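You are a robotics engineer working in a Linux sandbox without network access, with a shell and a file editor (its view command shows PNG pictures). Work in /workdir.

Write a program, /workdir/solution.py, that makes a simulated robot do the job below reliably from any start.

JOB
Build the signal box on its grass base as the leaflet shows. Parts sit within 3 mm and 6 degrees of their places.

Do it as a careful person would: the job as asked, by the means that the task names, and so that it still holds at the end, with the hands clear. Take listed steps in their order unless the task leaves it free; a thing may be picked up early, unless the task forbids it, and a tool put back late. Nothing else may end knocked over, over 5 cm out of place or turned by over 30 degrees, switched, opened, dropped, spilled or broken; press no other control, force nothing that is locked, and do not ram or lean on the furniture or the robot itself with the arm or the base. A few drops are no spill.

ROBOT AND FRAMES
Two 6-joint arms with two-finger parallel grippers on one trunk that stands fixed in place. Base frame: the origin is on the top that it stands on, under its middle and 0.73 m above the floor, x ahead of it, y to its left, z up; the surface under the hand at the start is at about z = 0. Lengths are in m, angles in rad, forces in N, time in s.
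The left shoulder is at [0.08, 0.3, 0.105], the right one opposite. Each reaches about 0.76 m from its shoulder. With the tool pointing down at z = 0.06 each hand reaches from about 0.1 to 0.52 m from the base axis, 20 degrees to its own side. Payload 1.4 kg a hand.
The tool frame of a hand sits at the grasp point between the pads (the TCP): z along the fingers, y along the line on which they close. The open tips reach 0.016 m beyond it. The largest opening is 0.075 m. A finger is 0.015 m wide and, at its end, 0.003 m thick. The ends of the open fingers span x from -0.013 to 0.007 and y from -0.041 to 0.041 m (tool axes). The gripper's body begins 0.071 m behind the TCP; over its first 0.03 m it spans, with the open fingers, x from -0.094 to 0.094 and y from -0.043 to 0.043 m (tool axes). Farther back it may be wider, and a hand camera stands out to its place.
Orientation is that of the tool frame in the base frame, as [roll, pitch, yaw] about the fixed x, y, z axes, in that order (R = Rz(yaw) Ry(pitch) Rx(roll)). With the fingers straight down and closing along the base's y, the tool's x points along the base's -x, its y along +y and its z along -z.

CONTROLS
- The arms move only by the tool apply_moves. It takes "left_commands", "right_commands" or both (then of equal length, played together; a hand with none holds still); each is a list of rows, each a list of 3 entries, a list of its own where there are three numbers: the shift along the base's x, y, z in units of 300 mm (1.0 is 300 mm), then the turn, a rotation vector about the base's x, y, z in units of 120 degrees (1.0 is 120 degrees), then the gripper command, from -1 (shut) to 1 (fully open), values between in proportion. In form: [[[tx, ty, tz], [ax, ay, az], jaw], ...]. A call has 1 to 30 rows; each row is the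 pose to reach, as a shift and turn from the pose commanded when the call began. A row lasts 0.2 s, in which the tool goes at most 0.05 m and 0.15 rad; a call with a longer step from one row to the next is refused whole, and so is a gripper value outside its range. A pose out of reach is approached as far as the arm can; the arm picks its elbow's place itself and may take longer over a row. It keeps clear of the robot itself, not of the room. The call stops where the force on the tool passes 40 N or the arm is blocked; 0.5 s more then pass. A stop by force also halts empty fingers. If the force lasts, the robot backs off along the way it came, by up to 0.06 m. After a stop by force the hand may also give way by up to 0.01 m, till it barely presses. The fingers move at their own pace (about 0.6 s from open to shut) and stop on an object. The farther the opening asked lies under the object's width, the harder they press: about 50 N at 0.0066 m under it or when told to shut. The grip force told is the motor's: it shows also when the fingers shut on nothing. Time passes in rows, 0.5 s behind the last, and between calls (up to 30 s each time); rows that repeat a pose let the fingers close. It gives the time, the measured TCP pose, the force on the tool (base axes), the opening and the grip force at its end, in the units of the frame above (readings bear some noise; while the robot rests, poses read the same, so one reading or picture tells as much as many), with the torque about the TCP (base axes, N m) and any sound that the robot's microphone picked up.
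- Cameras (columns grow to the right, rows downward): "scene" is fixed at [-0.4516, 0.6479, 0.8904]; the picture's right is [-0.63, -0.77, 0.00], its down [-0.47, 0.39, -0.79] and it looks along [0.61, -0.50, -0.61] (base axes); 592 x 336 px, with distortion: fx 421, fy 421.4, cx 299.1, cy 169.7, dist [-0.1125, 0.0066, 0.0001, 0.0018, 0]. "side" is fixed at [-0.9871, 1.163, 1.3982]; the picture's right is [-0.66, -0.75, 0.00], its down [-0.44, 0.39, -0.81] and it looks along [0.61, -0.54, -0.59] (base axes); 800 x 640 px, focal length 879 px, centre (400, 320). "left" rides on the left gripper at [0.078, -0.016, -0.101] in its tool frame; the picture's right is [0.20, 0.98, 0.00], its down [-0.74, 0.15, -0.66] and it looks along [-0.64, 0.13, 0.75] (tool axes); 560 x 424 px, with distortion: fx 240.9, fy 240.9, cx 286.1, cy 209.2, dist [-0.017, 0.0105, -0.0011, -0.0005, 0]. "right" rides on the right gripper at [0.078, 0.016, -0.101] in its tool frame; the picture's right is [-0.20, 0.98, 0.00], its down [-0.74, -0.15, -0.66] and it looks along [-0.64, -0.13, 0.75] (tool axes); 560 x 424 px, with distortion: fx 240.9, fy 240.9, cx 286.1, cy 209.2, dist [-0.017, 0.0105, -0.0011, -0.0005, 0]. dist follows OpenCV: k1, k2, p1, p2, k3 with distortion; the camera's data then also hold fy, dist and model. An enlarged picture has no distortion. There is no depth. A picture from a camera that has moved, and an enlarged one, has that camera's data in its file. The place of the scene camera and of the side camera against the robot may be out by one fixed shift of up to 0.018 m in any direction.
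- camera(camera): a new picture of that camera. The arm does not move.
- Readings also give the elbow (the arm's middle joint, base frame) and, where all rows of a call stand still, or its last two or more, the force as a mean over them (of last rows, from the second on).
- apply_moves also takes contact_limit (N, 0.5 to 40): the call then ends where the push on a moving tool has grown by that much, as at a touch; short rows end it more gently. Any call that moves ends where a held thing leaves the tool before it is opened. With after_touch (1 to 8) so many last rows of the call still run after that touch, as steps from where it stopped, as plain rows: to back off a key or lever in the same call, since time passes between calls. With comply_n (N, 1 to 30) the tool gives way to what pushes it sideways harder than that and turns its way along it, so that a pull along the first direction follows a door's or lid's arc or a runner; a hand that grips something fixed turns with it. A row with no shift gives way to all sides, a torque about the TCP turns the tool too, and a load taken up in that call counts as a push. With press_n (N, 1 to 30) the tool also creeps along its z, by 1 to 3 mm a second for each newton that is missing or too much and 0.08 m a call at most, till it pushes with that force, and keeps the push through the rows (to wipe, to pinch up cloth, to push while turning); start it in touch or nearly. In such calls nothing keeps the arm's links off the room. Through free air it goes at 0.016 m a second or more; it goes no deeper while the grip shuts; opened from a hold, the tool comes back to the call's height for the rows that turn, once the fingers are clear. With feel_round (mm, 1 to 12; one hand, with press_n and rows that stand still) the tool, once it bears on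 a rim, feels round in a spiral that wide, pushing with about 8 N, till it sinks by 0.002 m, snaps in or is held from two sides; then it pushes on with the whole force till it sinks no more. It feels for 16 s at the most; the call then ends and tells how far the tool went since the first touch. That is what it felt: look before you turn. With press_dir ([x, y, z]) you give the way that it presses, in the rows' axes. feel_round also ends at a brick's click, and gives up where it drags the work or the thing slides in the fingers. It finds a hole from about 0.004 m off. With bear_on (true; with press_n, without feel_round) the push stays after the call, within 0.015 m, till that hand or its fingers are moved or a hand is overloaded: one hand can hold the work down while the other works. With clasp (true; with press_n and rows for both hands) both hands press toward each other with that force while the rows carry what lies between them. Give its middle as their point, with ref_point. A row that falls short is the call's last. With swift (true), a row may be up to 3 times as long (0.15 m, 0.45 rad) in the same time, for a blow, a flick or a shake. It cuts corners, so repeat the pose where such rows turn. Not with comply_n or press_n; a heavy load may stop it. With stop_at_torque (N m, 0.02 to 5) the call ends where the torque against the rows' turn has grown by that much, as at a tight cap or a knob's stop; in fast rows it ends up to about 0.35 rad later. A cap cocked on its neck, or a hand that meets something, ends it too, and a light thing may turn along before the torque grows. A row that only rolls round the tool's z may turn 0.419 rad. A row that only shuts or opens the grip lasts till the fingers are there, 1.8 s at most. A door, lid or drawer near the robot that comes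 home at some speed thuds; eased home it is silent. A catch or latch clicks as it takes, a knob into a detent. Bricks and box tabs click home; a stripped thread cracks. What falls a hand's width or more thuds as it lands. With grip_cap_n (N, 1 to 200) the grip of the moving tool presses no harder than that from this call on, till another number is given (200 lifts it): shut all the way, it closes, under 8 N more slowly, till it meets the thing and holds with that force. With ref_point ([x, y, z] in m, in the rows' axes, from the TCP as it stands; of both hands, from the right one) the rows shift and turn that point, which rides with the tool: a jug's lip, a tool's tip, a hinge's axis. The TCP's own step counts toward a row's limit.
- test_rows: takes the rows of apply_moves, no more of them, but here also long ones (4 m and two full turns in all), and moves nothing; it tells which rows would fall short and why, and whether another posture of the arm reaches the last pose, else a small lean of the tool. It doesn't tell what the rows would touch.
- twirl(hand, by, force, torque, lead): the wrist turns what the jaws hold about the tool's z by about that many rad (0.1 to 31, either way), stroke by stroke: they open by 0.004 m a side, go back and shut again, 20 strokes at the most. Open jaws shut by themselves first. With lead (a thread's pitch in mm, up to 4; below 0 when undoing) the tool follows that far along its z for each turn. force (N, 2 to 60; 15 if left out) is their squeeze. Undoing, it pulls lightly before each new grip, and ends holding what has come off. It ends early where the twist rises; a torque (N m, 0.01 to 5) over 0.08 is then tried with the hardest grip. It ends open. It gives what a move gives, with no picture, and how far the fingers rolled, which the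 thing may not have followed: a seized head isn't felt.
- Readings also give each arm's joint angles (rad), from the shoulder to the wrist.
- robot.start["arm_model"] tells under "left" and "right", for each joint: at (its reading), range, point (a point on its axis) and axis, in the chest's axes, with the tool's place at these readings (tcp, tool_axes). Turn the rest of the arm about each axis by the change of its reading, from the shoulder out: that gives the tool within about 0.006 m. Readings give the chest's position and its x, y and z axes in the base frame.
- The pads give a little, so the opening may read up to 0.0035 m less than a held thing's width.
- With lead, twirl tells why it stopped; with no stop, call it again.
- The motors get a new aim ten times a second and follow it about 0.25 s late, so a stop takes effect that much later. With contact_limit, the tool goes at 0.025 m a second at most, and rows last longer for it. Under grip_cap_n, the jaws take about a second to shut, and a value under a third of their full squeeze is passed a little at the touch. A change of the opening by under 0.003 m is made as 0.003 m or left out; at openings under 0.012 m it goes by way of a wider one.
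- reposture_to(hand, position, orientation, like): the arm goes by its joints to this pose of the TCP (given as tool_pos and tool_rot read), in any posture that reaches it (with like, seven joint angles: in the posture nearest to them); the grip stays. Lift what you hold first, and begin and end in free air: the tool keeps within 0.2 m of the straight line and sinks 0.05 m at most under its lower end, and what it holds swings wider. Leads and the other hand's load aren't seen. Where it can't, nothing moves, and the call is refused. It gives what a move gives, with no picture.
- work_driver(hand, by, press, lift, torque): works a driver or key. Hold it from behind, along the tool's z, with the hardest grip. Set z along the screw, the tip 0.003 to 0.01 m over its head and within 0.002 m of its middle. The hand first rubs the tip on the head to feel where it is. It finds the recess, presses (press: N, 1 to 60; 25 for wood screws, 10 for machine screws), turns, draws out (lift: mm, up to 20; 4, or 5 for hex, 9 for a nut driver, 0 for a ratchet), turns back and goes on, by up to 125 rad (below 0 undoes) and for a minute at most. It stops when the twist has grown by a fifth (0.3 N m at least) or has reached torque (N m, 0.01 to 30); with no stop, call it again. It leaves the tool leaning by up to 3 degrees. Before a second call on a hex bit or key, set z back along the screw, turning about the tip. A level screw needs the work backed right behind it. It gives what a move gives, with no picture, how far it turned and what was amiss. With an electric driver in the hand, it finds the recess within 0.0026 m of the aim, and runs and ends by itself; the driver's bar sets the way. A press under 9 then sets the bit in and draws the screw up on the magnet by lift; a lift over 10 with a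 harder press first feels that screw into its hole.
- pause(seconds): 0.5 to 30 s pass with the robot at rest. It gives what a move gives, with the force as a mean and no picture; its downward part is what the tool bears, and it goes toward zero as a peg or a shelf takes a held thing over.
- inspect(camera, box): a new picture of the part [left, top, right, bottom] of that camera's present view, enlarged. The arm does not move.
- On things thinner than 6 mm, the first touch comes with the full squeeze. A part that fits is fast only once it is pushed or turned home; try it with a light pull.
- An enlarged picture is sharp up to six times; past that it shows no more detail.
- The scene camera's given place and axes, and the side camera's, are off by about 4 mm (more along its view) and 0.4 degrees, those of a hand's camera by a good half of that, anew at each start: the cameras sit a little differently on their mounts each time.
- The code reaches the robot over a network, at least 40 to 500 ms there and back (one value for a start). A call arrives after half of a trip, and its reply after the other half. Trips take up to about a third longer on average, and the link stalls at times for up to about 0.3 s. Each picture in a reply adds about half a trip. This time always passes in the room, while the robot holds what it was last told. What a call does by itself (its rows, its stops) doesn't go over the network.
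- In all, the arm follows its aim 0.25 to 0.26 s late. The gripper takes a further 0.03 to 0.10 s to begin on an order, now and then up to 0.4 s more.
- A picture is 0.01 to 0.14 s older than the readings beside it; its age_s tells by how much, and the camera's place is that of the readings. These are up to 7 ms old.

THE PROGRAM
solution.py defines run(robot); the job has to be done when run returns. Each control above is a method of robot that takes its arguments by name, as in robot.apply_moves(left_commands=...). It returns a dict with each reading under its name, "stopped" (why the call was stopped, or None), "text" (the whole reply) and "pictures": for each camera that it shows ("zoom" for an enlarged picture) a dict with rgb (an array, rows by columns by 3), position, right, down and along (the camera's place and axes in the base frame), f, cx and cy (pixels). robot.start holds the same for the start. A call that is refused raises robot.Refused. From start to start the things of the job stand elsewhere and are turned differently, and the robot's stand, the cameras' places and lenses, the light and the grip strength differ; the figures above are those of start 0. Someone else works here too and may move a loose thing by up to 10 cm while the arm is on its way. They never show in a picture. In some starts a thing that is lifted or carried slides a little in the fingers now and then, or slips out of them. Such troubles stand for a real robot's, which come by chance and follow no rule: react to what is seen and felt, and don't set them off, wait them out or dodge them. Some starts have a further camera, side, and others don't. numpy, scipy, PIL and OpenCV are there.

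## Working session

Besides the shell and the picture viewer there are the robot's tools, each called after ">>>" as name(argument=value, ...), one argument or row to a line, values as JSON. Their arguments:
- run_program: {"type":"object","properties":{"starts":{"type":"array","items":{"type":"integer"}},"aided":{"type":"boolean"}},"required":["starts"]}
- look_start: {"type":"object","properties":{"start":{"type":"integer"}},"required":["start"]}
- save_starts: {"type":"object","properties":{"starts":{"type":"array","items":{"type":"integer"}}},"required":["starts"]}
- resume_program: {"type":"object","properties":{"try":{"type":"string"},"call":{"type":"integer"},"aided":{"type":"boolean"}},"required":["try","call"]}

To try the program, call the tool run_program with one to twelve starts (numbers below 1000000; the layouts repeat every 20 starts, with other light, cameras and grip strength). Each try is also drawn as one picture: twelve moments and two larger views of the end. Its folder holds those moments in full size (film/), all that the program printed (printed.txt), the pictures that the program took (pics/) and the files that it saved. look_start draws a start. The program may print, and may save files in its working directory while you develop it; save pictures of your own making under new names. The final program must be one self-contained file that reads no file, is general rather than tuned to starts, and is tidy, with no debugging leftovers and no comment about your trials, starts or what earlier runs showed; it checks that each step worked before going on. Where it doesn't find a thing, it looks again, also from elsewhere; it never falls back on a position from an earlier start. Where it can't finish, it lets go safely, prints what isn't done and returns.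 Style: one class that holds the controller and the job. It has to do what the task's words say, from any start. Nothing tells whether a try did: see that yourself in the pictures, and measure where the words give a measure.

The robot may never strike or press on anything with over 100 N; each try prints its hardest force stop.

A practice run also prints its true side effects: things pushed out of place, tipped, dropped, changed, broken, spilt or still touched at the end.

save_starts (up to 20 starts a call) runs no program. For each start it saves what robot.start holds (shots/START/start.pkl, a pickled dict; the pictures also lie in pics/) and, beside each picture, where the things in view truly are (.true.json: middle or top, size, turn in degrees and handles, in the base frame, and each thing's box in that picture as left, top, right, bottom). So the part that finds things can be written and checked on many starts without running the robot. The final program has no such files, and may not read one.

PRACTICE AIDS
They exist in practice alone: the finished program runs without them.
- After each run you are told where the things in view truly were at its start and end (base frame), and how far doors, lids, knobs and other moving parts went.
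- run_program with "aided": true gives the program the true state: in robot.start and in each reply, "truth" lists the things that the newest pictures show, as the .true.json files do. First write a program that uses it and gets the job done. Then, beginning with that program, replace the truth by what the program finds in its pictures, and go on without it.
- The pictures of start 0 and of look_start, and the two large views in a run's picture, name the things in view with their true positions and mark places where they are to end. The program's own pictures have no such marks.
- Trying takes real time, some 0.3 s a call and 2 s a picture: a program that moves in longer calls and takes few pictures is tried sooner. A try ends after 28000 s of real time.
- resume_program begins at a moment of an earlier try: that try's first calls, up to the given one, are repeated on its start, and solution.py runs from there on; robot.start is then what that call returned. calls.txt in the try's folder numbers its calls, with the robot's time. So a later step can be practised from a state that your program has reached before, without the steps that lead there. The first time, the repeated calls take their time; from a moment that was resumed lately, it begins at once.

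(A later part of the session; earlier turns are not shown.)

```bash
cd /workdir && cat src/d_vis.py src/e_arm.py
```

```text
# ---------------------------------------------------------------- pictures

FRONT = 0.56                  # how far ahead things are looked for


def paint_table():
    """For each cell of the colour grid, how strongly it speaks for each paint (clipped log odds)."""
    cells = np.stack(np.indices(GRID_SIZE), -1).reshape(-1, 3).astype("f4") * GRID_STEP + GRID_START
    density = np.zeros((len(cells), len(PAINT)), "f4")
    for paint, share, (red, green, light), (red_slope, green_slope, coupling), deviations in COLOURS:
        d_light = cells[:, 2] - light
        d_red = cells[:, 0] - red - red_slope * d_light
        d_green = cells[:, 1] - green - green_slope * d_light - coupling * d_red
        square = ((np.c_[d_red, d_green, d_light] / deviations) ** 2).sum(1)
        density[:, PAINT[paint]] += share * (1 + square / 8) ** -5.5 / np.prod(deviations)
    usual = 0.3 * density[:, PAINT["wood"]] + 0.7 * density.mean(1) + 0.02
    return np.log(np.minimum(0.08 + density / usual[:, None], 5))


def prepare(picture):
    """A picture without distortion, with its pixels sorted into the colour grid."""
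    rgb, f = picture["rgb"], picture["f"]
    centre = np.array([picture["cx"], picture["cy"]]) - 0.5
    if picture.get("dist") is not None:
        lens, ideal = (np.array([[f, 0, centre[0]], [0, fy, centre[1]], [0, 0, 1]]) for fy in (picture.get("fy", f), f))
        maps = cv2.initUndistortRectifyMap(lens, np.array(picture["dist"], float), None, ideal, rgb.shape[1::-1], cv2.CV_32FC1)
        rgb = cv2.remap(rgb, *maps, cv2.INTER_CUBIC, borderMode=cv2.BORDER_REPLICATE)
    image = cv2.GaussianBlur(rgb.astype("f4"), (0, 0), 0.6)
    r, g, b = np.log(image + 8).transpose(2, 0, 1)
    cell = np.rint((np.dstack([r - g, g - b, (r + g + b) / 3]) - GRID_START) / GRID_STEP).astype(int)
    return SimpleNamespace(image=image, f=f, centre=centre, size=np.array(rgb.shape[1::-1]),
                           cells=np.ravel_multi_index(tuple(cell.transpose(2, 0, 1)), GRID_SIZE, "clip").astype("i4"),
                           told=frame(picture["position"], picture["right"], picture["down"], picture["along"]))


def pixels(view, points):
    return points[..., :2] / np.maximum(points[..., 2:], MM) * view.f + view.centre


def within(view, px, border=0):
    return (px[..., 0] > border) & (px[..., 1] > border) & (px[..., 0] < view.size[0] - 1 - border) & (px[..., 1] < view.size[1] - 1 - border)


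def pixel_index(view, px):
    column, row = (np.clip(px[..., i] + 0.5, 0, view.size[i] - 1).astype("i4") for i in (0, 1))
    return row * view.size[0] + column


def odds(view, px, paints):
    return view.table.ravel()[view.cells.ravel()[pixel_index(view, px)] * len(PAINT) + paints]


def flow(view, T, points):
    """How the pixels of a thing's points move with its twist: one 2 x 6 matrix a point."""
    seen = carry(T, points)
    depth = np.maximum(seen[:, 2], 10 * MM)[:, None, None]
    shift = (T[:2, :3] - seen[:, :2, None] / depth * T[2, :3]) * view.f / depth
    return np.concatenate([shift, np.cross(points[:, None], shift)], 2)


def outline(view, scene, taps, most):
    """Visible edge points of the scene's first thing, with the paints due at pixel offsets across each edge."""
    shape, T = scene[0]
    edge = shape.edge
    seen, turned = carry(T, edge.points), edge.directions @ T[:3, :3].T
    facing = np.einsum("ijk,ik->ij", edge.sides @ T[:3, :3].T, seen) < 0
    depth, px = np.maximum(seen[:, 2:], MM), pixels(view, seen)
    along = turned[:, :2] - seen[:, :2] / depth * turned[:, 2:]
    length = norm(along) * edge.step * view.f / depth[:, 0]
    shown = np.where(edge.smooth, facing[:, 0] != facing[:, 1], facing.any(1)) & (seen[:, 2] > 0.02) & within(view, px, 5)
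    shown &= ~view.arms[pixel_index(view, px)]
    i = np.flatnonzero(shown & (norm(along) > 0.15) & (edge.phase < length / max(2.5, length[shown].sum() / most)))
    i = i[cast(scene, (px[i] - view.centre) / view.f)[0] > seen[i, 2] - 0.4 * MM]
    along = along[i] / norm(along[i])[:, None]
    across = np.c_[-along[:, 1], along[:, 0]]
    offsets = np.r_[-np.array(taps[::-1]), taps]
    spots = px[i, None] + across[:, None] * offsets[:, None]
    depth, index, paint, normal = (a.reshape((len(i), len(offsets)) + a.shape[1:])
                                   for a in cast(scene, (spots.reshape(-1, 2) - view.centre) / view.f))
    a, b = len(taps) - 1, len(taps)
    contrast = paint[:, a] != paint[:, b]
    broken = ((normal[:, a] * normal[:, b]).sum(1) < 0.8) | (np.abs(np.minimum(depth[:, a], 9) - np.minimum(depth[:, b], 9)) > 3 * MM)
    good = (contrast | broken) & ((index[:, a] == 0) | (index[:, b] == 0)) & (paint != PAINT["robot"]).all(1)
    return SimpleNamespace(points=edge.points[i][good], px=px[i][good], along=along[good], across=across[good],
                           spots=spots[good], paints=paint[good], contrast=contrast[good])


def coarse_step(view, scene, offset, prior, reach, rng):
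    """The twist that lays the thing's paints best on the picture, by a random search that narrows."""
    edge = outline(view, scene, [1.3, max(3, reach / 5), max(5, reach / 2)], 350)
    if len(edge.px) < 8:
        return np.zeros(6)
    J = flow(view, scene[0][1], edge.points)
    stiffness = inv(prior)
    scatter = np.linalg.cholesky(inv(stiffness + np.einsum("iak,ial->kl", J, J) / len(J) / (reach / 2) ** 2))
    taps = rng.permutation(edge.paints.size)[:420]
    spots, paints = edge.spots.reshape(-1, 2)[taps].astype("f4"), edge.paints.ravel()[taps].astype("i4")
    J = J[taps // 6].reshape(-1, 6).astype("f4")
    best = np.zeros((1, 6))
    for scale, count in ((1, 700), (0.4, 250), (0.2, 250), (0.1, 200)):
        twists = np.r_[best, best[rng.integers(len(best), size=count)] + scale * rng.normal(size=(count, 6)) @ scatter.T]
        moved = spots + (twists.astype("f4") @ J.T).reshape(len(twists), -1, 2)
        score = 150 * odds(view, moved, paints).mean(1) - 0.5 * (((twists + offset) @ stiffness) * (twists + offset)).sum(1)
        best = twists[np.argsort(-score)[:8]]
    return best[0]


def fine_step(view, scene, offset, prior, reach):
    """One robust least-squares step onto the picture's edges, with its information and the share that fits."""
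    edge = outline(view, scene, [1.3, 3], 1100)
    if len(edge.px) < 8:
        return None
    steps = np.arange(-reach - 1.5, reach + 1.6, 0.5)
    lines = edge.px[:, None] + edge.across[:, None] * steps[:, None]
    profile = sum(cv2.remap(view.image, (lines + edge.along[:, None] * s).astype("f4"), None, cv2.INTER_LINEAR,
                            borderMode=cv2.BORDER_REPLICATE) for s in (-1.5, 0, 1.5)) / 3
    slope, steps = norm(profile[:, 4:] - profile[:, :-4]), steps[3:-3]
    before, peak, after = slope[:, :-2], slope[:, 1:-1], slope[:, 2:]
    spots = edge.spots[:, None] + (edge.across[:, None] * steps[:, None])[:, :, None]
    due, swapped = (odds(view, spots, paints[:, None]).mean(2) for paints in (edge.paints, edge.paints[:, ::-1]))
    merit = (peak >= np.maximum(before, after)) * peak / (peak + 30) / (1 + np.exp(-2 * due)) / (1 + np.exp(2 * (swapped - due)))
    pick = np.arange(len(merit)), (merit * np.exp(-(steps / reach) ** 2)).argmax(1)
    bend = np.minimum(before[pick] - 2 * peak[pick] + after[pick], -1e-6)
    miss = steps[pick[1]] + np.clip(0.25 * (before[pick] - after[pick]) / bend, -0.25, 0.25)
    J = np.einsum("ia,iak->ik", edge.across, flow(view, scene[0][1], edge.points))
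    stiffness, twist = inv(prior), np.zeros(6)
    for width in np.geomspace(reach, max(1, reach / 3), 6):
        weight = merit[pick] / (1 + ((miss - J @ twist) / width) ** 2) ** 2
        information, pull = J.T @ (weight[:, None] * J), J.T @ (weight * miss)
        twist = np.linalg.solve(information + stiffness, pull - stiffness @ offset)
    fits = (np.abs(miss - J @ twist) < 1.3) & (merit[pick] > 0.15)
    return SimpleNamespace(twist=twist, information=information, edge=edge, fits=fits,
                           quality=(fits & edge.contrast).sum() / (edge.contrast.sum() + 4))


def align(view, scene, prior, rng):
    """Fits the scene's first thing to the picture, starting at its pose there, which has the given covariance."""
    shape, start = scene[0]
    J = flow(view, start, shape.box)
    reach = min(2.5 * np.sqrt(np.median(np.einsum("iak,kl,ial->i", J, prior, J))), 200)
    T, fit = start, None
    while reach > 4:
        T = T @ nudge(coarse_step(view, [(shape, T)] + scene[1:], twist_of(inv(start) @ T), prior, reach, rng))
        reach /= 2.5
    for reach in (4, 3, 2):
        fit = fine_step(view, [(shape, T)] + scene[1:], twist_of(inv(start) @ T), prior, reach)
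        if fit is None:
            return None
        T = fit.pose = T @ nudge(fit.twist)
    return fit


def coarse_rays(view):
    """The rays of every third pixel, and a function that spreads what they meet over all pixels."""
    grid = np.stack(np.meshgrid(*(np.arange(1, size, 3) for size in view.size)), -1)

    def mask(hits, rim=0):
        hits = cv2.dilate(hits.reshape(grid.shape[:2]).astype("f4"), np.ones((2 * rim + 1, 2 * rim + 1)))
        return cv2.resize(hits, view.size.tolist()).ravel() > 0.1

    return (grid.reshape(-1, 2) - view.centre) / view.f, mask


def blocked(middles, radii, rays):
    """Which rays meet one of some balls in front of the camera."""
    along = np.c_[rays, np.ones(len(rays))] @ middles.T / np.sqrt(1 + (rays ** 2).sum(1, keepdims=True))
    return ((along > 0) & ((middles ** 2).sum(1) - along ** 2 < radii ** 2)).any(1)


def account(view, hiding, bearing, sides):
    """Notes which pixels are free to show something new, being on the bench and not of a thing that hides it,
    and how well the bare wood, or a thing that may bear it, accounts for their colours."""
    rays, mask = coarse_rays(view)
    _, index, paints, _ = cast(hiding + bearing, rays)
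    world = np.c_[rays, np.ones(len(rays))] @ view.camera[:3, :3].T
    x, y, _ = (view.camera[:3, 3] + world * (view.camera[2, 3] / np.maximum(-world[:, 2:], 1e-3))).T
    borne, off = index >= len(hiding), (x > FRONT + 0.02) | (x < 0) | (y < sides[0]) | (y > sides[1])
    view.clear = ~(view.arms | mask((index >= 0) & ~borne))
    view.free = view.clear & ~mask(off & ~borne)
    cells = view.cells.ravel()
    view.usual = np.maximum(view.table[cells[:, None], [PAINT["wood"], PAINT["board"]]].max(1), -1)
    for paint in np.unique(paints[borne]):
        near = mask(borne & (paints == paint), 1)
        view.usual[near] = np.maximum(view.usual[near], view.table[cells[near], paint])


def support(view, px, paints):
    """Which pixels are free, and how much more they speak for these paints than for what is usual there."""
    index = pixel_index(view, px)
    votes = view.table.ravel()[view.cells.ravel()[index] * len(PAINT) + paints] - view.usual[index]
    return view.free[index] & within(view, px), np.maximum(votes, -0.8)


def level_poses(spots):
    """Poses from rows of x, y, z and yaw."""
    return pose(spots[..., :3], spots[..., 3:4] * (0, 0, 1))


def guesses(thing, rest, views, rng, highest, lean):
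    """Poses at which a thing agrees best with the views' colours, the best first. It rests on a given side,
    up to some height above the table, and leans by about so much."""
    normals, paints = thing.skin.normals @ rest[:3, :3].T, thing.skin.paints
    weights = ((normals[:, 2] > -0.5 - lean) & (paints != PAINT["board"])) / np.sqrt(np.bincount(paints)[paints])
    used = rng.choice(len(paints), 120, p=weights / weights.sum())
    rest = pose(-np.r_[carry(rest, thing.skin.points[used]).mean(0)[:2], carry(rest, thing.solid.probes)[:, 2].min()]) @ rest
    points, normals, paints = carry(rest, thing.skin.points[used]).astype("f4"), normals[used].astype("f4"), paints[used]

    def placed(spots):
        return level_poses(spots) @ pose(turn=spots[:, [4, 5, 5]] * (1, 1, 0))

    def score(spots):
        total, poses = 0, placed(spots)
        for view in views:
            T = (inv(view.camera) @ poses).astype("f4")
            seen = carry(T, points)
            facing = -np.einsum("nik,nik->ni", normals @ T[:, :3, :3].transpose(0, 2, 1), seen)
            free, votes = support(view, pixels(view, seen), paints)
            weights = free * np.maximum(facing, 0) / np.einsum("nik,nik->ni", seen, seen)
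            total += weights.sum(1) * np.log1p((weights * votes).sum(1) / (weights.sum(1) + 1e-6))
        corners = carry(poses @ rest, thing.box)
        return total - 1e6 * (np.maximum(corners[..., 0].max(1) - FRONT, 0) + np.maximum(-corners[..., 2].min(1) - 0.006, 0))

    seeds = []
    for view in views:
        px, sample = rng.uniform(0, view.size, (40000, 2)), rng.integers(len(used), size=40000)
        hot = np.multiply(*support(view, px, paints[sample])) > 1.5
        rays = np.c_[(px[hot] - view.centre) / view.f, np.ones(hot.sum())] @ view.camera[:3, :3].T
        spots = np.c_[np.zeros((len(rays), 2)), highest * rng.random(len(rays)) ** 3, rng.uniform(-np.pi, np.pi, len(rays)),
                      lean * rng.normal(size=(len(rays), 2))]
        local = carry(placed(spots), points[sample[hot], None])[:, 0]
        hits = view.camera[:3, 3] + rays * ((local[:, 2] - view.camera[2, 3]) / np.minimum(rays[:, 2], -1e-3))[:, None]
        seeds.append(np.c_[(hits - local)[:, :2], spots[:, 2:]])
    seeds = rng.permutation(np.concatenate(seeds))[:4000]
    if not len(seeds):
        return []
    size = norm(thing.half)
    spots = seeds[distinct(placed(seeds) @ rest, score(seeds), thing, 0.6 * size)]
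    for step in np.geomspace(0.25 * size + 2 * MM, MM, 16 if lean else 8):
        turn = 1.5 * step / size
        steps = rng.normal(size=(len(spots), 28, 6)) * (step, step, min(step, highest / 6), turn, turn * bool(lean), turn * bool(lean))
        steps[:, :4] = np.outer(np.arange(4), (0, 0, 0, np.pi / 2, 0, 0))
        steps[:, 4:10, :2] = np.c_[np.cos(spots[:, 3]), np.sin(spots[:, 3])][:, None] * rng.normal(size=(len(spots), 6, 1)) * size / 2
        tried = spots[:, None] + steps
        tried[..., 2] = tried[..., 2].clip(0, highest)
        scores = score(tried.reshape(-1, 6)).reshape(len(spots), -1)
        spots = tried[np.arange(len(spots)), scores.argmax(1)]
    poses = placed(spots) @ rest
    return list(poses[distinct(poses, scores.max(1), thing, 0.3 * size)])


def panel_near(thing, middle, views, rng):
    """The pose near a point at which a panel's rim has the most contrast."""
    spots = np.array([[*middle[:2], 0, 0]])
    for step, count in zip(np.geomspace(0.05, 0.002, 7), (3000, 600, 400, 300, 300, 200, 200)):
        spots = spots[rng.integers(len(spots), size=count)] + rng.normal(size=(count, 4)) * (step, step, 0, 2 * step)
        points, total = thing.rim + np.array([1, -1])[:, None, None, None] * thing.inward * (step / 3 + MM), 0
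        for view in views:
            px = pixels(view, carry(inv(view.camera) @ level_poses(spots), points))
            index = pixel_index(view, px)
            light, clear = np.log(view.image[..., 2].ravel()[index] + 8), (view.clear[index] & within(view, px)).all(0)
            total += (np.clip(light[0] - light[1], -0.4, 0.4) * clear).sum(1)
        spots = spots[np.argsort(-total)[:10]]
    return level_poses(spots[0])


def distinct(poses, scores, thing, apart):
    """The indices of the best poses, leaving out each that lies near a better one."""
    corners, left, kept = carry(poses, thing.box), np.argsort(-scores), []
    while len(left) and len(kept) < 20:
        kept.append(left[0])
        alike = carry(poses[left[0]] @ thing.twins, thing.box)
        left = left[norm(corners[left, None] - alike).mean(2).min(1) > apart]
    return kept


# ---------------------------------------------------------------- the arms

SHOULDER = {"left": pose((0.06, 0.3, 0.1052)), "right": pose((0.06, -0.3, 0.1052))}
UPPER_ARM, FOREARM, WRIST, TCP = 0.264, 0.2522, 0.074, np.array([0.044, 0, 0.1663])
LINKS = np.array([(0, 0, 0), (0.02, 0, 0), (0, 0, UPPER_ARM), (0, 0, FOREARM), (0, 0, WRIST), (0, 0, 0)])
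AXES = np.array([(0, 0, 1), (0, 1, 0), (0, 1, 0), (0, 1, 0), (-1, 0, 0), (0, 0, 1)])
LIMITS = np.array([(-2.0, -1.536, 0.2, -1.296, -1.536, -2.059), (2.0, 2.059, 2.814, 1.776, 1.536, 2.059)])
WIDEST = 0.075
EYE = {"left": "left eye", "right": "right eye"}
OTHER = {"left": "right", "right": "left"}

# Deviations of an arm's errors: its stand's pose, and for each joint its offset, its sag and its play.
PLAY = np.array([0.06, 0.06, 0.06, 0.15, 0.15, 0.15]) * DEG
ARM_DEVIATIONS = np.r_[np.array([8, 4, 2.5]) * MM, np.array([0.3, 0.3, 0.3, 0.6, 0.7, 0.8, 2.5, 2, 2]) * DEG, [0.03] * 6, PLAY]
USUAL_ERRORS = np.r_[np.zeros(12), 0, 0.03, 0.03, 0.055, 0.05, 0, np.zeros(6)]

# Balls that cover an arm: the link that carries each, its middle there and its radius (mm).
BALLS = np.array([(0, 0, 0, -50, 42), (0, 10, 0, 0, 56),
                  *[(1, 0, 0, z, 45) for z in (60, 110, 160, 210)], (2, -20, 0, 0, 68),
                  *[(2, -40, 0, z, 45) for z in (50, 100, 150, 200)], (3, 0, 0, 0, 48), (3, -45, 0, 70, 45), (4, 0, 0, 0, 42),
                  (6, -44, 0, -120, 45), (6, -65, 0, -85, 60), (6, -15, 0, -85, 60), (6, 78, 0, -115, 42), (6, -15, 0, -25, 50)])
CAMERA_BODY = {"left": np.array([(0.076, -0.027, -0.118)]), "right": np.array([(0.076, 0.027, -0.118)])}
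MAST = np.array([(-0.2 * z, 0, z, 0.05) for z in np.arange(0, 0.7, 0.05)])

# A finger's sections from the tip back, each as corners of tool x, tool z and the thickness there (mm).
FINGER = (((-9, 16, 2.5), (6.5, 16, 2.5)), ((8, -12, 7), (-33, -12, 5)), ((8, -35, 14.5), (-56, -38, 10)),
          ((8, -76, 31), (-94, -60, 16), (-94, -76, 31)))


def links(q):
    """The frames of the six links and of the tool, from the shoulder."""
    steps = pose(LINKS, AXES * q[..., None])
    frames = [steps[..., 0, :, :]]
    for i in range(1, 6):
        frames.append(frames[-1] @ steps[..., i, :, :])
    return np.stack(frames + [frames[-1] @ pose(TCP)], -3)


def joints_for(T):
    """The joint angles that bring the tool to poses given from the shoulder."""
    x, z = T[..., :3, 0], T[..., :3, 2]
    wrist = T[..., :3, 3] - T[..., :3, :3] @ TCP
    swing = np.arctan2(wrist[..., 1], wrist[..., 0])
    c, s = np.cos(swing), np.sin(swing)
    pitch = np.arctan2(z[..., 0] * c + z[..., 1] * s, z[..., 2]) % (2 * np.pi)
    out = norm(wrist[..., :2]) - LINKS[1, 0] - WRIST * np.sin(pitch)
    up = wrist[..., 2] - WRIST * np.cos(pitch)
    elbow = np.arccos(np.clip((out ** 2 + up ** 2 - UPPER_ARM ** 2 - FOREARM ** 2) / (2 * UPPER_ARM * FOREARM), -1, 1))
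    lift = np.arctan2(out, up) - np.arctan2(FOREARM * np.sin(elbow), UPPER_ARM + FOREARM * np.cos(elbow))
    level = np.stack([np.cos(pitch) * c, np.cos(pitch) * s, -np.sin(pitch)], -1)
    return np.stack([swing, lift, elbow, pitch - lift - elbow, np.arcsin(np.clip(z[..., 1] * c - z[..., 0] * s, -1, 1)),
                     np.arctan2((np.cross(level, x) * z).sum(-1), (level * x).sum(-1))], -1)


def outreach(q):
    """How far the wrist is in front of the shoulder's upright axis; near it, the arm may swing round either way."""
    return LINKS[1, 0] + np.sin(np.cumsum(q[..., 1:4], -1)) @ (UPPER_ARM, FOREARM, WRIST)


def leeway(q):
    return np.minimum(np.minimum(q - LIMITS[0], LIMITS[1] - q).min(-1), 4 * (outreach(q) - 0.06))


def bend(q, errors):
    """How far the joints truly are from their readings: offset, sag under the gripper's weight, and play."""
    pitches = np.cumsum(q[..., 1:4], -1)
    gripper = WRIST + 0.046 * np.cos(q[..., 4])
    reach = np.sin(pitches) * np.stack(np.broadcast_arrays(UPPER_ARM, FOREARM, gripper), -1)
    levers = np.zeros_like(q)
    levers[..., 1:4] = np.cumsum(reach[..., ::-1], -1)[..., ::-1]
    levers[..., 4] = 0.046 * np.sin(q[..., 4]) * np.cos(pitches[..., 2])
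    return errors[..., 6:12] + errors[..., 12:18] * levers + errors[..., 18:24]


def true_links(hand, q, errors):
    return (SHOULDER[hand] @ nudge(errors[..., :6]))[..., None, :, :] @ links(q + bend(q, errors))


def balls(frames):
    """Middles and radii of the balls that cover an arm."""
    carriers = frames[..., BALLS[:, 0], :3, :]
    middles = np.einsum("...bij,bj->...bi", carriers[..., :3], BALLS[:, 1:4] * MM) + carriers[..., 3]
    return np.concatenate([middles, np.broadcast_to(BALLS[:, 4:] * MM, middles.shape[:-1] + (1,))], -1)


def ball_gap(a, b):
    return (norm(a[..., :, None, :3] - b[..., None, :, :3]) - a[..., :, None, 3] - b[..., None, :, 3]).min((-1, -2))


@lru_cache(None)
def gripper(hand, opening, spacing=1.0):
    """The shape of a hand at an opening given in whole millimetres."""
    half, side = opening / 2, -16 if hand == "left" else 16
    fingers = [piece([(x, s * (half + y), z) for x, z, thickness in a + b for y in (0, thickness)], "robot")
               for s in (1, -1) for a, b in zip(FINGER, FINGER[1:])]
    camera = piece([(x, side + y, z) for y in both(22) for x, z in ((64, -110), (92, -84), (116, -110), (86, -140), (0, -112), (0, -140))], "robot")
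    return body(fingers + [box((-97, 12), both(max(half + 35, 58)), (-117, -60), "robot"), camera,
                           box((-78, -10), both(34), (-205, -117), "robot")], spacing)


def coverage(cameras, points):
    """How well hand cameras show points in the part of the picture that the fingers leave free, and from which side."""
    x, y, z = np.moveaxis(carry(inv(cameras), points), -1, 0)
    sights = cameras[..., None, :3, 3] - points
    ranges = norm(sights)
    shown = (np.abs(x) < 1.05 * z) & (y > -0.8 * z) & (y < -0.1 * z)
    return shown * np.clip(0.33 / ranges, 0, 1) ** 2 * np.clip(1.5 * sights[..., 2] / ranges, 0, 1), sights / ranges[..., None]


def grasps_of(thing):
    """All tool poses at which the fingers can take a part, in its frame, with their widths and costs."""
    pitches, depths = (a.ravel() for a in np.meshgrid(np.arange(0, 360, 7.5) * DEG, (1, 4, 8, 13)))
    leans = pose(turn=np.outer(pitches, (0, 1, 0))) @ pose(np.c_[0 * depths + 1.2, 0 * depths, depths - 16] * MM)
    found = []
    for pinch_ in thing.pinches:
        for y in (pinch_.axis, -pinch_.axis):
            z = np.array([0, 0, -1] if abs(y[2]) < 0.5 else [1, 0, 0])
            tools = frame(pinch_.middle, np.cross(y, z), y, z) @ leans
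            free = gap(gripper("left", round(pinch_.width / MM) + 8), tools, thing.solid, np.eye(4)) > MM
            found.append((tools[free], np.full(free.sum(), pinch_.width), pinch_.cost + ((14 - depths[free]) / 10) ** 3))
    return [np.concatenate(column) for column in zip(*found)]


def apart(thing, A, B):
    """How far a thing's corners lie apart at two poses, at the most."""
    return norm(carry(A, thing.box) - carry(B, thing.box)).max(-1)
```

```bash
cd /workdir && sed -n 1,460p src/f_job.py
```

```text
# ---------------------------------------------------------------- the job

BACK_WALL = 0.68              # how far ahead the arms may go at the most
SURE = 0.5                    # the share of a thing's edges that must fit for it to count as seen
STRADDLE = (0.014, 0.009, 0.006)    # how much wider than a part the fingers open to take it, as the room allows
RELEASE = (0.009, 0.006)            # the same, to let it go
WITHDRAWAL = pose(np.outer((0, 15, 35, 80), (0, 0, -MM)))    # a hand's way to and from a part that the other holds
BENCH = (-0.84, 0.32)         # how far the bench goes to each side of the wall board
BOARDS = {"wall board": ("window wall", "short wall", "floor", "levers"), "roof board": ("roof", "cabin", "stairs")}
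SEARCH_ORDER = ("base", "roof", "cabin", "floor", "window wall", "long wall", "stairs", "door wall", "short wall",
                "levers", "chimney", "butt", "stove")


class Builder:
    """Builds the signal box. A step that goes wrong raises RuntimeError, and the part is tried afresh."""

    def __init__(self, robot):
        self.robot, self.reading = robot, dict(robot.start)
        self.rng = np.random.default_rng(0)
        self.table = paint_table()
        self.kit = make_kit()
        self.things = {**self.kit, **make_furniture()}
        self.lost = set(self.things) - {"feet"}
        self.grasps = lru_cache(None)(lambda name: grasps_of(self.kit[name]))
        self.misses = dict.fromkeys(self.kit, 0)
        self.setbacks, self.width = 0, dict.fromkeys(HANDS, 0)
        self.q = {hand: joints_for(inv(SHOULDER[hand]) @ self.read(hand)) for hand in HANDS}
        self.jaw = dict.fromkeys(HANDS, WIDEST)
        self.errors = {hand: USUAL_ERRORS.copy() for hand in HANDS}
        self.lens = robot.start["pictures"]
        self.mount = {hand: inv(self.read(hand)) @ prepare(self.lens[hand]).told for hand in HANDS}
        self.pose = {**{EYE[hand]: self.mount[hand] for hand in HANDS}, **dict.fromkeys(self.things, np.eye(4))}
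        self.parent = {**{EYE[hand]: hand for hand in HANDS}, **dict.fromkeys(self.things)}
        blocks = {**dict.fromkeys(HANDS, np.diag(ARM_DEVIATIONS ** 2)), **dict.fromkeys(EYE.values(), spread(1.5, 0.25)),
                  **dict.fromkeys(self.things, np.zeros((6, 6)))}
        ends = np.cumsum([len(block) for block in blocks.values()])
        self.slot = {key: slice(end - len(blocks[key]), end) for key, end in zip(blocks, ends)}
        self.cov = block_diag(*blocks.values())
        self.views = []
        self.ground, self.front, self.sides = 0.09, 0.5, (-0.41, 0.6)

    # ---- what is where: one Kalman filter over the arms' errors, the cameras' mounts and the things

    def read(self, hand):
        return pose(self.reading[hand + "_tool_pos"], Rotation.from_euler("xyz", self.reading[hand + "_tool_rot"]).as_rotvec())

    def known(self):
        return [name for name in self.things if not self.lost & {name, self.parent[name]}]

    def where(self, key):
        if key in HANDS:
            return true_links(key, self.q[key], self.errors[key])[-1]
        return np.eye(4) if key is None else self.where(self.parent[key]) @ self.pose[key]

    def locate(self, key):
        """The pose of a hand, camera or thing, and how it changes with the filter's state."""
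        J = np.zeros((6, len(self.cov)))
        if key in HANDS:
            tools = true_links(key, self.q[key], self.errors[key] + 1e-5 * np.eye(25, 24, -1))[:, -1]
            J[:, self.slot[key]] = (inv(tools[0]) @ tools[1:])[:, [0, 1, 2, 2, 0, 1], [3, 3, 3, 1, 2, 0]].T / 1e-5
        elif key is not None:
            J = adjoint(inv(self.pose[key])) @ self.locate(self.parent[key])[1]
            J[:, self.slot[key]] += np.eye(6)
        return self.where(key), J

    def relate(self, viewer, key):
        """Like locate, as seen from another hand, camera or thing."""
        (A, JA), (B, JB) = self.locate(viewer), self.locate(key)
        return inv(A) @ B, JB - adjoint(inv(B) @ A) @ JA

    def assume(self, name, T, covariance):
        slot = self.slot[name]
        self.pose[name], self.parent[name] = T, None
        self.lost.discard(name)
        self.cov[slot], self.cov[:, slot] = 0, 0
        self.cov[slot, slot] = covariance

    def attach(self, name, parent):
        """From now on the thing moves with that hand or thing, or with nothing."""
        change = np.eye(len(self.cov))
        self.pose[name], change[self.slot[name]] = self.relate(parent, name)
        self.parent[name], self.cov = parent, change @ self.cov @ change.T

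    def loosen(self, name, covariance):
        self.cov[self.slot[name], self.slot[name]] += covariance

    def doubt(self, name):
        """How a thing may have shifted unnoticed: in the fingers, in its seat or on the table."""
        if self.parent[name] in HANDS:
            return about(inv(self.pose[name]) @ at(z=8), spread((5, 0.3, 5), (0.7, 8, 0.7)))
        middle = pose(self.things[name].middle, twist_of(inv(self.where(name)))[3:])
        return about(middle, spread(1.5, 2) if self.parent[name] else spread((6, 6, 0.5), (0.5, 0.5, 5)))

    def correct(self, viewer, name, seen, information):
        """Takes in a measured pose of a thing, given with its information."""
        total = np.zeros(len(self.cov))
        for _ in range(2):
            T, H = self.relate(viewer, name)
            gain = self.cov @ H.T @ np.linalg.solve(np.eye(6) + information @ H @ self.cov @ H.T, information)
            step = gain @ (twist_of(inv(T) @ seen) + H @ total) - total
            total += step
            for hand in HANDS:
                self.errors[hand] += step[self.slot[hand]]
            for key in self.pose:
                self.pose[key] = self.pose[key] @ nudge(step[self.slot[key]])
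        self.cov -= gain @ H @ self.cov
        self.cov = (self.cov + self.cov.T) / 2

    def posture(self, joints):
        """Notes the arms' joint readings; a joint's play is forgotten as it turns."""
        for hand, q in joints.items():
            kept = np.exp(-np.maximum(np.abs(q - self.q[hand]) - 3e-4, 0) / 0.3)
            play = np.arange(len(self.cov))[self.slot[hand]][18:]
            self.errors[hand][18:] *= kept
            self.cov[play] *= kept[:, None]
            self.cov[:, play] *= kept
            self.cov[play, play] += (1 - kept ** 2) * PLAY ** 2
            self.q[hand] = q

    # ---- looking

    def snap(self, hand, window=None):
        """A picture from a hand's camera: all of it, or a window enlarged."""
        if window is None:
            view = prepare(self.robot.camera(camera=hand)["pictures"][hand])
        else:
            view = prepare(self.robot.inspect(camera=hand, box=[int(v) for v in window])["pictures"]["zoom"])
        self.posture({hand: joints_for(inv(SHOULDER[hand]) @ view.told @ inv(self.mount[hand]))})
        view.hand, view.table, view.q = hand, self.table, dict(self.q)
        view.grippers = {h: gripper(h, round(self.reading[h + "_opening"] / MM)) for h in HANDS}
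        arms = np.concatenate([self.arm_balls(h, self.q[h])[:14 if h != hand else 9] for h in HANDS] + [MAST])
        rays, mask = coarse_rays(view)
        view.arms = mask(blocked(carry(inv(self.where(EYE[hand])), arms[:, :3]), arms[:, 3], rays))
        return view

    def window(self, hand, points):
        """The part of a hand camera's picture that holds some points."""
        lens = self.lens[hand]
        size, seen = np.array(lens["rgb"].shape[1::-1]), carry(inv(self.where(EYE[hand])), points)
        px = np.clip(seen[:, :2] / np.maximum(seen[:, 2:], MM) * lens["f"] + (lens["cx"], lens["cy"]), 0, size)
        span = size * np.clip(((np.ptp(px, axis=0) + 24) / size).max(), 1 / 6, 0.75)
        corner = np.clip((px.min(0) + px.max(0) - span) / 2, 0, size - span)
        return *corner, *(corner + span)

    def scene(self, view, without=None):
        """All that is known, as the view's camera should see it."""
        camera = inv(self.where(EYE[view.hand]))
        return ([(self.things[name], camera @ self.where(name)) for name in self.known() if name != without]
                + [(view.grippers[hand], camera @ self.where(hand)) for hand in HANDS])

    def measure(self, view, name):
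        """Fits a known thing to a view and learns from it. True if it is there, False if not, None if the view can't tell."""
        thing, eye, others = self.things[name], EYE[view.hand], self.scene(view, name)
        T, H = self.relate(eye, name)
        noise = about(pose(thing.middle, twist_of(inv(T))[3:]),
                      spread((0.25, 0.25, 0.3 + 0.1 * norm(T[:3, 3]) / norm(thing.half)), 0.15))
        prior = H @ self.cov @ H.T + noise
        due = outline(view, [(thing, T)] + others, [1.3, 3], 300).contrast.sum()
        if due < 16:
            return None
        fit = align(view, [(thing, T)] + others, prior, self.rng)
        if not fit or fit.quality < 0.65:
            wider = align(view, [(thing, T)] + others, prior + self.doubt(name), self.rng)
            fit = wider if wider and wider.quality > (fit.quality + 0.12 if fit else 0) else fit
        if not fit or fit.quality < SURE:
            return False if due > 40 and (not fit or fit.quality < 0.3) else None
        information = np.linalg.solve(np.eye(6) + 0.3 * fit.information @ noise, 0.3 * fit.information)
        miss = twist_of(inv(T) @ fit.pose)
        if miss @ np.linalg.solve(np.eye(6) + information @ H @ self.cov @ H.T, information) @ miss > 25:
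            self.loosen(name, self.doubt(name))
        self.correct(eye, name, fit.pose, information)
        return True

    def observe(self, hand, points=None):
        """Takes a picture, of all or round some points, and measures the parts in it. Returns those that it shows."""
        view = self.snap(hand, None if points is None else self.window(hand, points))
        shown = []
        for name in filter(self.kit.__contains__, self.known()):
            there = self.measure(view, name)
            if there is not None:
                self.misses[name] = 0 if there else self.misses[name] + 1
            if there:
                shown.append(name)
        return shown

    def recall(self, view):
        """Notes, from all that has been learnt since, where a kept view was taken and what stood round it."""
        self.posture(view.q)
        view.camera = self.where(EYE[view.hand])
        view.around = self.scene(view)

    def likeness(self, name, T, views, most, lean):
        """Refines a guess at a part's pose in the views that show it best. Returns the share of its edges that fit, and the pose."""
        thing = self.things[name]
        riders = [(self.things[rider], self.pose[rider]) for rider in self.kit if self.parent[rider] == name]

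        def scene(view):
            return [(shape, inv(view.camera) @ T @ P) for shape, P in [(thing, np.eye(4))] + riders] + view.around

        middle = pose(thing.middle, twist_of(inv(T))[3:])
        prior, slack = about(middle, spread(3, (lean, lean, 6))), about(middle, spread(2, 2.5 if name == "base" else 0.7))
        counts = np.array([outline(view, scene(view), [1.3, 3], 2000).contrast.sum() for view in views])
        fitting, due = 0, 20
        for i in np.argsort(-counts)[:min(most, (counts >= 12).sum())]:
            fit = align(views[i], scene(views[i]), prior + slack, self.rng)
            weights = np.where(fit.edge.contrast, 1, 0.5) if fit else np.ones(counts[i])
            fitting, due = fitting + (weights @ fit.fits if fit else 0), due + weights.sum()
            if fit and fit.quality > 0.4:
                information = np.linalg.solve(np.eye(6) + fit.information @ slack, fit.information)
                prior = inv(inv(prior) + information)
                T = T @ nudge(prior @ information @ twist_of(inv(T) @ views[i].camera @ fit.pose))
        return fitting / due, T

    def fits_in(self, name, T):
        """Whether a part could be at a pose without being inside another."""
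        points = carry(T, self.things[name].skin.points[:200])
        return all((nearness(self.things[other].solid, carry(inv(self.where(other)), points)) < MM).mean() < 0.35
                   for other in self.known() if other in self.kit)

    def search(self, name, views, fallen):
        """How well a part fits the views at best, on any side and anywhere, and its pose there. One that has fallen may lean or lie on others."""
        thing = self.things[name]
        ways = [(0.13, 0), (0.13, 0.5)] if fallen else [(0.018, 0)]
        found = [self.likeness(name, T, views, 2, 0.5 + 12 * lean) for rest in thing.rests for highest, lean in ways
                 for T in [T for T in guesses(thing, rest, views, self.rng, highest, lean) if self.fits_in(name, T)][:4]]
        found = [T for _, T in sorted(found, key=lambda entry: -entry[0])[:2]]
        found += [T @ turn for T in found[:1 + (not fallen)] for turn in thing.half_turns[2 * (not fallen):]
                  if apart(thing, turn, thing.twins).min() > MM]
        found += [self.where(name), self.seats(name)[0]] if fallen else []
        found = [self.likeness(name, T, views, 6, 0.5 + 2 * fallen) for T in found]
        return max([entry for entry in found if self.fits_in(name, entry[1])], key=lambda entry: entry[0], default=(0, None))

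    def adopt(self, name, T, views, fallen=False):
        """Takes a pose for a part's and refines it, and the arms' errors with it, in the views."""
        thing, lean = self.things[name], 3 if fallen else 0.7
        if name == "base":
            T = level_poses(np.r_[T[:2, 3], 0, np.arctan2(T[1, 0], T[0, 0])])
        doubt = spread((30, 30, 0.3), (0.1, 0.1, 10)) if name == "base" else spread(4, (lean, lean, 0.2 / norm(thing.half)))
        self.assume(name, T, about(pose(thing.middle, twist_of(inv(T))[3:]), doubt))
        self.misses[name] = 0
        for view in views:
            self.posture(view.q)
            self.measure(view, name)

    def uncover(self, fallen=False):
        """Works out what in the kept views isn't known yet; what has fallen may lie on the other parts."""
        for view in self.views:
            self.recall(view)
            bearers = [self.things[name] for name in (self.kit if fallen else ())] + [self.things["wall board"]]
            bearing = [any(shape is bearer for bearer in bearers) for shape, _ in view.around]
            account(view, *([entry for entry, bears in zip(view.around, bearing) if bears == side] for side in (False, True)), self.sides)

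    def find(self, names, least, fallen=False):
        """Searches the kept views for those of some parts that are lost. Returns the likely places of any that aren't found."""
        hints, news = [], True
        for name in sorted(self.lost & set(names), key=SEARCH_ORDER.index):
            if news:
                self.uncover(fallen)
            likeness, T = self.search(name, self.views, fallen)
            news = likeness > least
            if news:
                self.adopt(name, T, self.views, fallen)
            elif likeness > 0.25:
                hints.append(carry(T, self.things[name].middle[None])[0])
        self.take({})
        return hints

    def blind_spot(self, tried):
        """The place on the bench that the kept views show worst, apart from those tried."""
        points = self.rng.uniform((0.08, self.sides[0] + 0.06, 0.015), (FRONT - 0.03, self.sides[1] - 0.06, 0.015), (3000, 3))
        seen = 3 * (norm(points[:, None, :2] - np.reshape(tried, (-1, 3))[:, :2]) < 0.1).sum(1) + 0.3 * norm(points - (0.28, 0, 0))
        for name in self.known():
            seen += 9 * (nearness(self.things[name].solid, carry(inv(self.where(name)), points)) < 4 * MM)
        for view in self.views:
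            px = pixels(view, carry(inv(view.camera), points))
            seen += coverage(view.camera, points)[0] * within(view, px) * view.free[pixel_index(view, px)]
        return points[seen.argmin()]

    def seek(self, names, hints, fallen=False):
        """Looks for parts till all are found: closely where they seem to be, and where the bench hasn't been seen."""
        tried = []
        for attempt in range(10):
            if not self.lost & set(names):
                return
            fresh = [hint for hint in hints if (norm(np.reshape(tried, (-1, 3)) - hint) < 0.03).sum() < 2]
            for middle in fresh:
                self.study(middle, 0.04)
            tried += fresh
            for _ in range(2 * bool(attempt or not fresh)):
                tried.append(self.blind_spot(tried))
                self.study(tried[-1], 0.07)
            hints = self.find(names, max(0.6 - 0.025 * attempt, 0.45), fallen)
        if self.lost & set(names):
            raise RuntimeError("can't find the " + ", ".join(self.lost & set(names)))

    def study(self, middle, half):
        """Looks at a place from two sides, with the nearer hand, or rather with one that is free."""
        hand = "left" if middle[1] > 0.03 + 0.2 * (bool(self.load("left")) - bool(self.load("right"))) else "right"
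        self.park(OTHER[hand])
        for _ in range(2):
            self.scout(hand, middle, (half, half))
        self.uncover()

    def tell_ends(self, name):
        """Finds out, by close looks from all round, which way round a part is whose ends differ by no more than a chamfer."""
        thing, self.views = self.things[name], []
        for _ in range(3):
            self.study(carry(self.where(name), thing.middle[None])[0], 0.02)
        self.lost.add(name)
        self.uncover()
        ways = [self.likeness(name, self.where(name) @ turn, self.views, 6, 2) for turn in (np.eye(4), thing.half_turns[0])]
        self.adopt(name, max(ways, key=lambda way: way[0])[1], self.views, fallen=True)
        self.take({})

    def find_panel(self, name, near):
        self.lost.add(name)
        self.uncover()
        self.assume(name, panel_near(self.things[name], near, self.views, self.rng), 0)
        self.take({})

    def survey(self):
        """Looks over the bench, tunes both arms on the base, and finds the leaflet, the parts and their boards."""
        self.lost = set(self.things) - {"feet"}
        for hand in HANDS:
            self.park(hand)
        for hand in HANDS:
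            side = np.sign(SHOULDER[hand][1, 3])
            for middle, half in [((0.3, 0), (0.1, 0.12))] * 2 + [((0.3, 0.23 * side), (0.21, 0.32))] * 5 + [((0.54, 0.2 * side), (0.04, 0.2))]:
                self.scout(hand, middle, half)
            self.park(hand)
        self.discover()

    def discover(self):
        self.uncover()
        self.views.sort(key=lambda view: -(view.free & (self.table[view.cells.ravel(), PAINT["grass"]] > 1)).sum() / view.f ** 2)
        for view in self.views[:6]:
            likeness, T = self.search("base", [view], False)
            if likeness > SURE:
                self.adopt("base", T, self.views)
                break
        self.find_panel("leaflet", (0.52, self.where("base")[1, 3]))
        self.lost.add("base")
        self.find(self.kit, 0.6)
        for board, names in BOARDS.items():
            self.seek(names, self.find(names, 0.6))
            self.find_panel(board, np.mean([self.where(name)[:3, 3] for name in names], 0))
            self.sides = self.where("wall board")[1, 3] + np.array(BENCH)
        self.seek(self.kit, self.find(self.kit, 0.6))
        if self.where("butt")[2, 2] < 0.5:
            self.tell_ends("butt")
        self.ground, self.front = 0, BACK_WALL

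    def refind(self, name):
        """Looks anew for a part that isn't where it was, with the arms kept above it."""
        last, fallen = self.where(name), name != "base"
        tallest = max(carry(self.where(n), self.things[n].box)[:, 2].max() for n in self.kit if name in (n, self.parent[n]))
        self.attach(name, None)
        self.lost.add(name)
        self.views, self.ground = [], min(tallest, 0.11)
        for _ in range(2):
            self.study(last[:3, 3], 0.11)
        self.seek([name], self.find([name], 0.6, fallen), fallen)
        if name == "butt":
            self.tell_ends(name)
        self.ground = 0
        if fallen and self.seated(name):
            self.attach(name, "base")

    # ---- moving

    def solve(self, hand, tools):
        """The joint readings at which the tool truly has these poses."""
        errors = self.errors[hand]
        q = joints_for(inv(SHOULDER[hand] @ nudge(errors[:6])) @ tools)
        return q - bend(q - errors[6:12], errors)

    def load(self, hand):
        return next((name for name in self.known() if self.parent[name] == hand), None)

    def arm_balls(self, hand, q):
        return balls(true_links(hand, q, self.errors[hand]))

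    def room(self, hand, q, opening=None, others=None, without=None):
        """The clearance of an arm, and of what it holds, at several joint readings."""
        frames = true_links(hand, q, self.errors[hand])
        tools, spheres, load = frames[:, -1], balls(frames), self.load(hand)
        movers = [(gripper(hand, round((opening or self.reading[hand + "_opening"]) / MM)), tools)]
        if load and load != without:
            movers.append((self.things[load].solid, tools @ self.pose[load]))
        middles, radii = spheres[:, 4:14, :3], spheres[0, 4:14, 3]
        others = self.arm_balls(OTHER[hand], self.q[OTHER[hand]]) if others is None else others
        gaps = [ball_gap(spheres[:, 2:], np.r_[others, MAST]) - 0.01, ball_gap(spheres[:, 14:17], spheres[:, 2:6]) + 0.01,
                norm(carry(tools, CAMERA_BODY[hand]) - spheres[:, 2:6, :3]).min(1) - 0.064, outreach(q) - 0.04]
        for points, radius in [(middles, radii)] + [(carry(poses, shape.corners.reshape(-1, 3) if shape is not movers[0][0] else shape.probes), 0)
                                                    for shape, poses in movers]:
            x, y, z = np.moveaxis(points, -1, 0)
            fences = [z - self.ground, 0.9 * (np.minimum(self.front + 0.4 * z, BACK_WALL) - x), y - self.sides[0] - 0.03, self.sides[1] + 0.15 - y]
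            gaps.append((np.min(fences, 0) - radius).min(1))
        for name in self.known():
            if name not in (load, without):
                solid, T = self.things[name].solid, self.where(name)
                gaps += [gap(shape, poses, solid, T) for shape, poses in movers]
                gaps.append((nearness(solid, carry(inv(T), middles)) - radii).min(1))
        return np.min(gaps, 0)

    def take(self, reply):
        self.reading.update(reply)
        self.posture({hand: joints_for(inv(SHOULDER[hand]) @ self.read(hand)) for hand in HANDS})

    def play(self, hand, poses, **options):
        """Runs through tool poses as they are read; True if a touch that was felt for has ended it.
        Each call starts from the pose reached, which makes up for the soft joints."""
        for first in range(0, len(poses), 30):
            start = poses[first - 1] if first else self.read(hand)
            rows = [[((T[:3, 3] - start[:3, 3]) / 0.3).tolist(), (twist_of(T @ inv(start))[3:] / (120 * DEG)).tolist(),
                     2 * self.jaw[hand] / WIDEST - 1] for T in poses[first:first + 30]]
            self.take(self.robot.apply_moves(**{hand + "_commands": rows}, **options))
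            for holder in filter(self.load, HANDS):
                if self.jaw[holder] == 0 and not self.holds(holder):
                    raise RuntimeError(f"the {self.load(holder)} has slipped out of the fingers")
            if self.reading["stopped"] and not options:
                raise RuntimeError(f"the {hand} arm was stopped: {self.reading['stopped']}")
            if self.reading["stopped"]:
                return True
        return False

    def follow(self, hand, path, pace, **options):
        """Runs along joint readings, easing in and out, at no more than the given way in each row."""
        tools = links(path)[:, -1]
        turns = Rotation.from_matrix(tools[1:, :3, :3] @ tools[:-1, :3, :3].transpose(0, 2, 1)).magnitude()
        way = np.r_[0, np.cumsum(np.maximum(norm(np.diff(tools[:, :3, 3], axis=0)) / pace, turns / 0.13) + 1e-9)]
        share = np.linspace(0, 1, int(1.5 * way[-1]) + 2)[1:]
        q = np.stack([np.interp(way[-1] * share ** 2 * (3 - 2 * share), way, angles) for angles in path.T], 1)
        return self.play(hand, SHOULDER[hand] @ links(np.r_[q, q[-1:], q[-1:]])[:, -1], **options)

    def travel(self, hand, goal):
        """Goes by the joints to a posture, over or round whatever is in the way: detours are tried, and the best is bettered."""
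        ends = np.array([self.q[hand], goal])
        clear, least, best = self.room(hand, ends), np.inf, None
        for attempt in range(500):
            if attempt < 10 or attempt % 3 == 0:
                stops = ends + self.rng.normal(size=(2, 6)) * min(attempt / 150, 0.6) + np.array([0, -1, 0, 0.5, 0, 0]) * (attempt % 10) / 16
            else:
                stops = best + self.rng.normal(size=(2, 6)) * self.rng.choice((0.04, 0.1, 0.25))
            corners = [ends[0], *np.clip(stops, LIMITS[0] + 0.03, LIMITS[1] - 0.03), goal]
            path = np.concatenate([np.linspace(a, b, 2 + int(norm((b - a) * (3, 3, 2, 2, 1, 1)) / 0.15)) for a, b in zip(corners, corners[1:])])
            tips = links(path)[:, -1, :3, 3]
            easing = 1 / (1 + (attempt / 250) ** 2)
            needed = np.minimum(0.004 + 0.016 * easing, (clear + 0.15 * easing * norm(tips[:, None] - tips[[0, -1]])).min(1))
            lack = needed - 0.002 - self.room(hand, path)
            if lack.max() < 0:
                return self.follow(hand, path, 0.025 if self.load(hand) else 0.04)
            if (cost := norm(np.maximum(lack, 0)) + 5e-5 * len(path)) < least:
                least, best = cost, stops
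        raise RuntimeError(f"the {hand} arm has no free way")

    def vantages(self, hand, points, near, far):
        """Joint readings at which the hand's camera looks at some of these points, and its poses there."""
```

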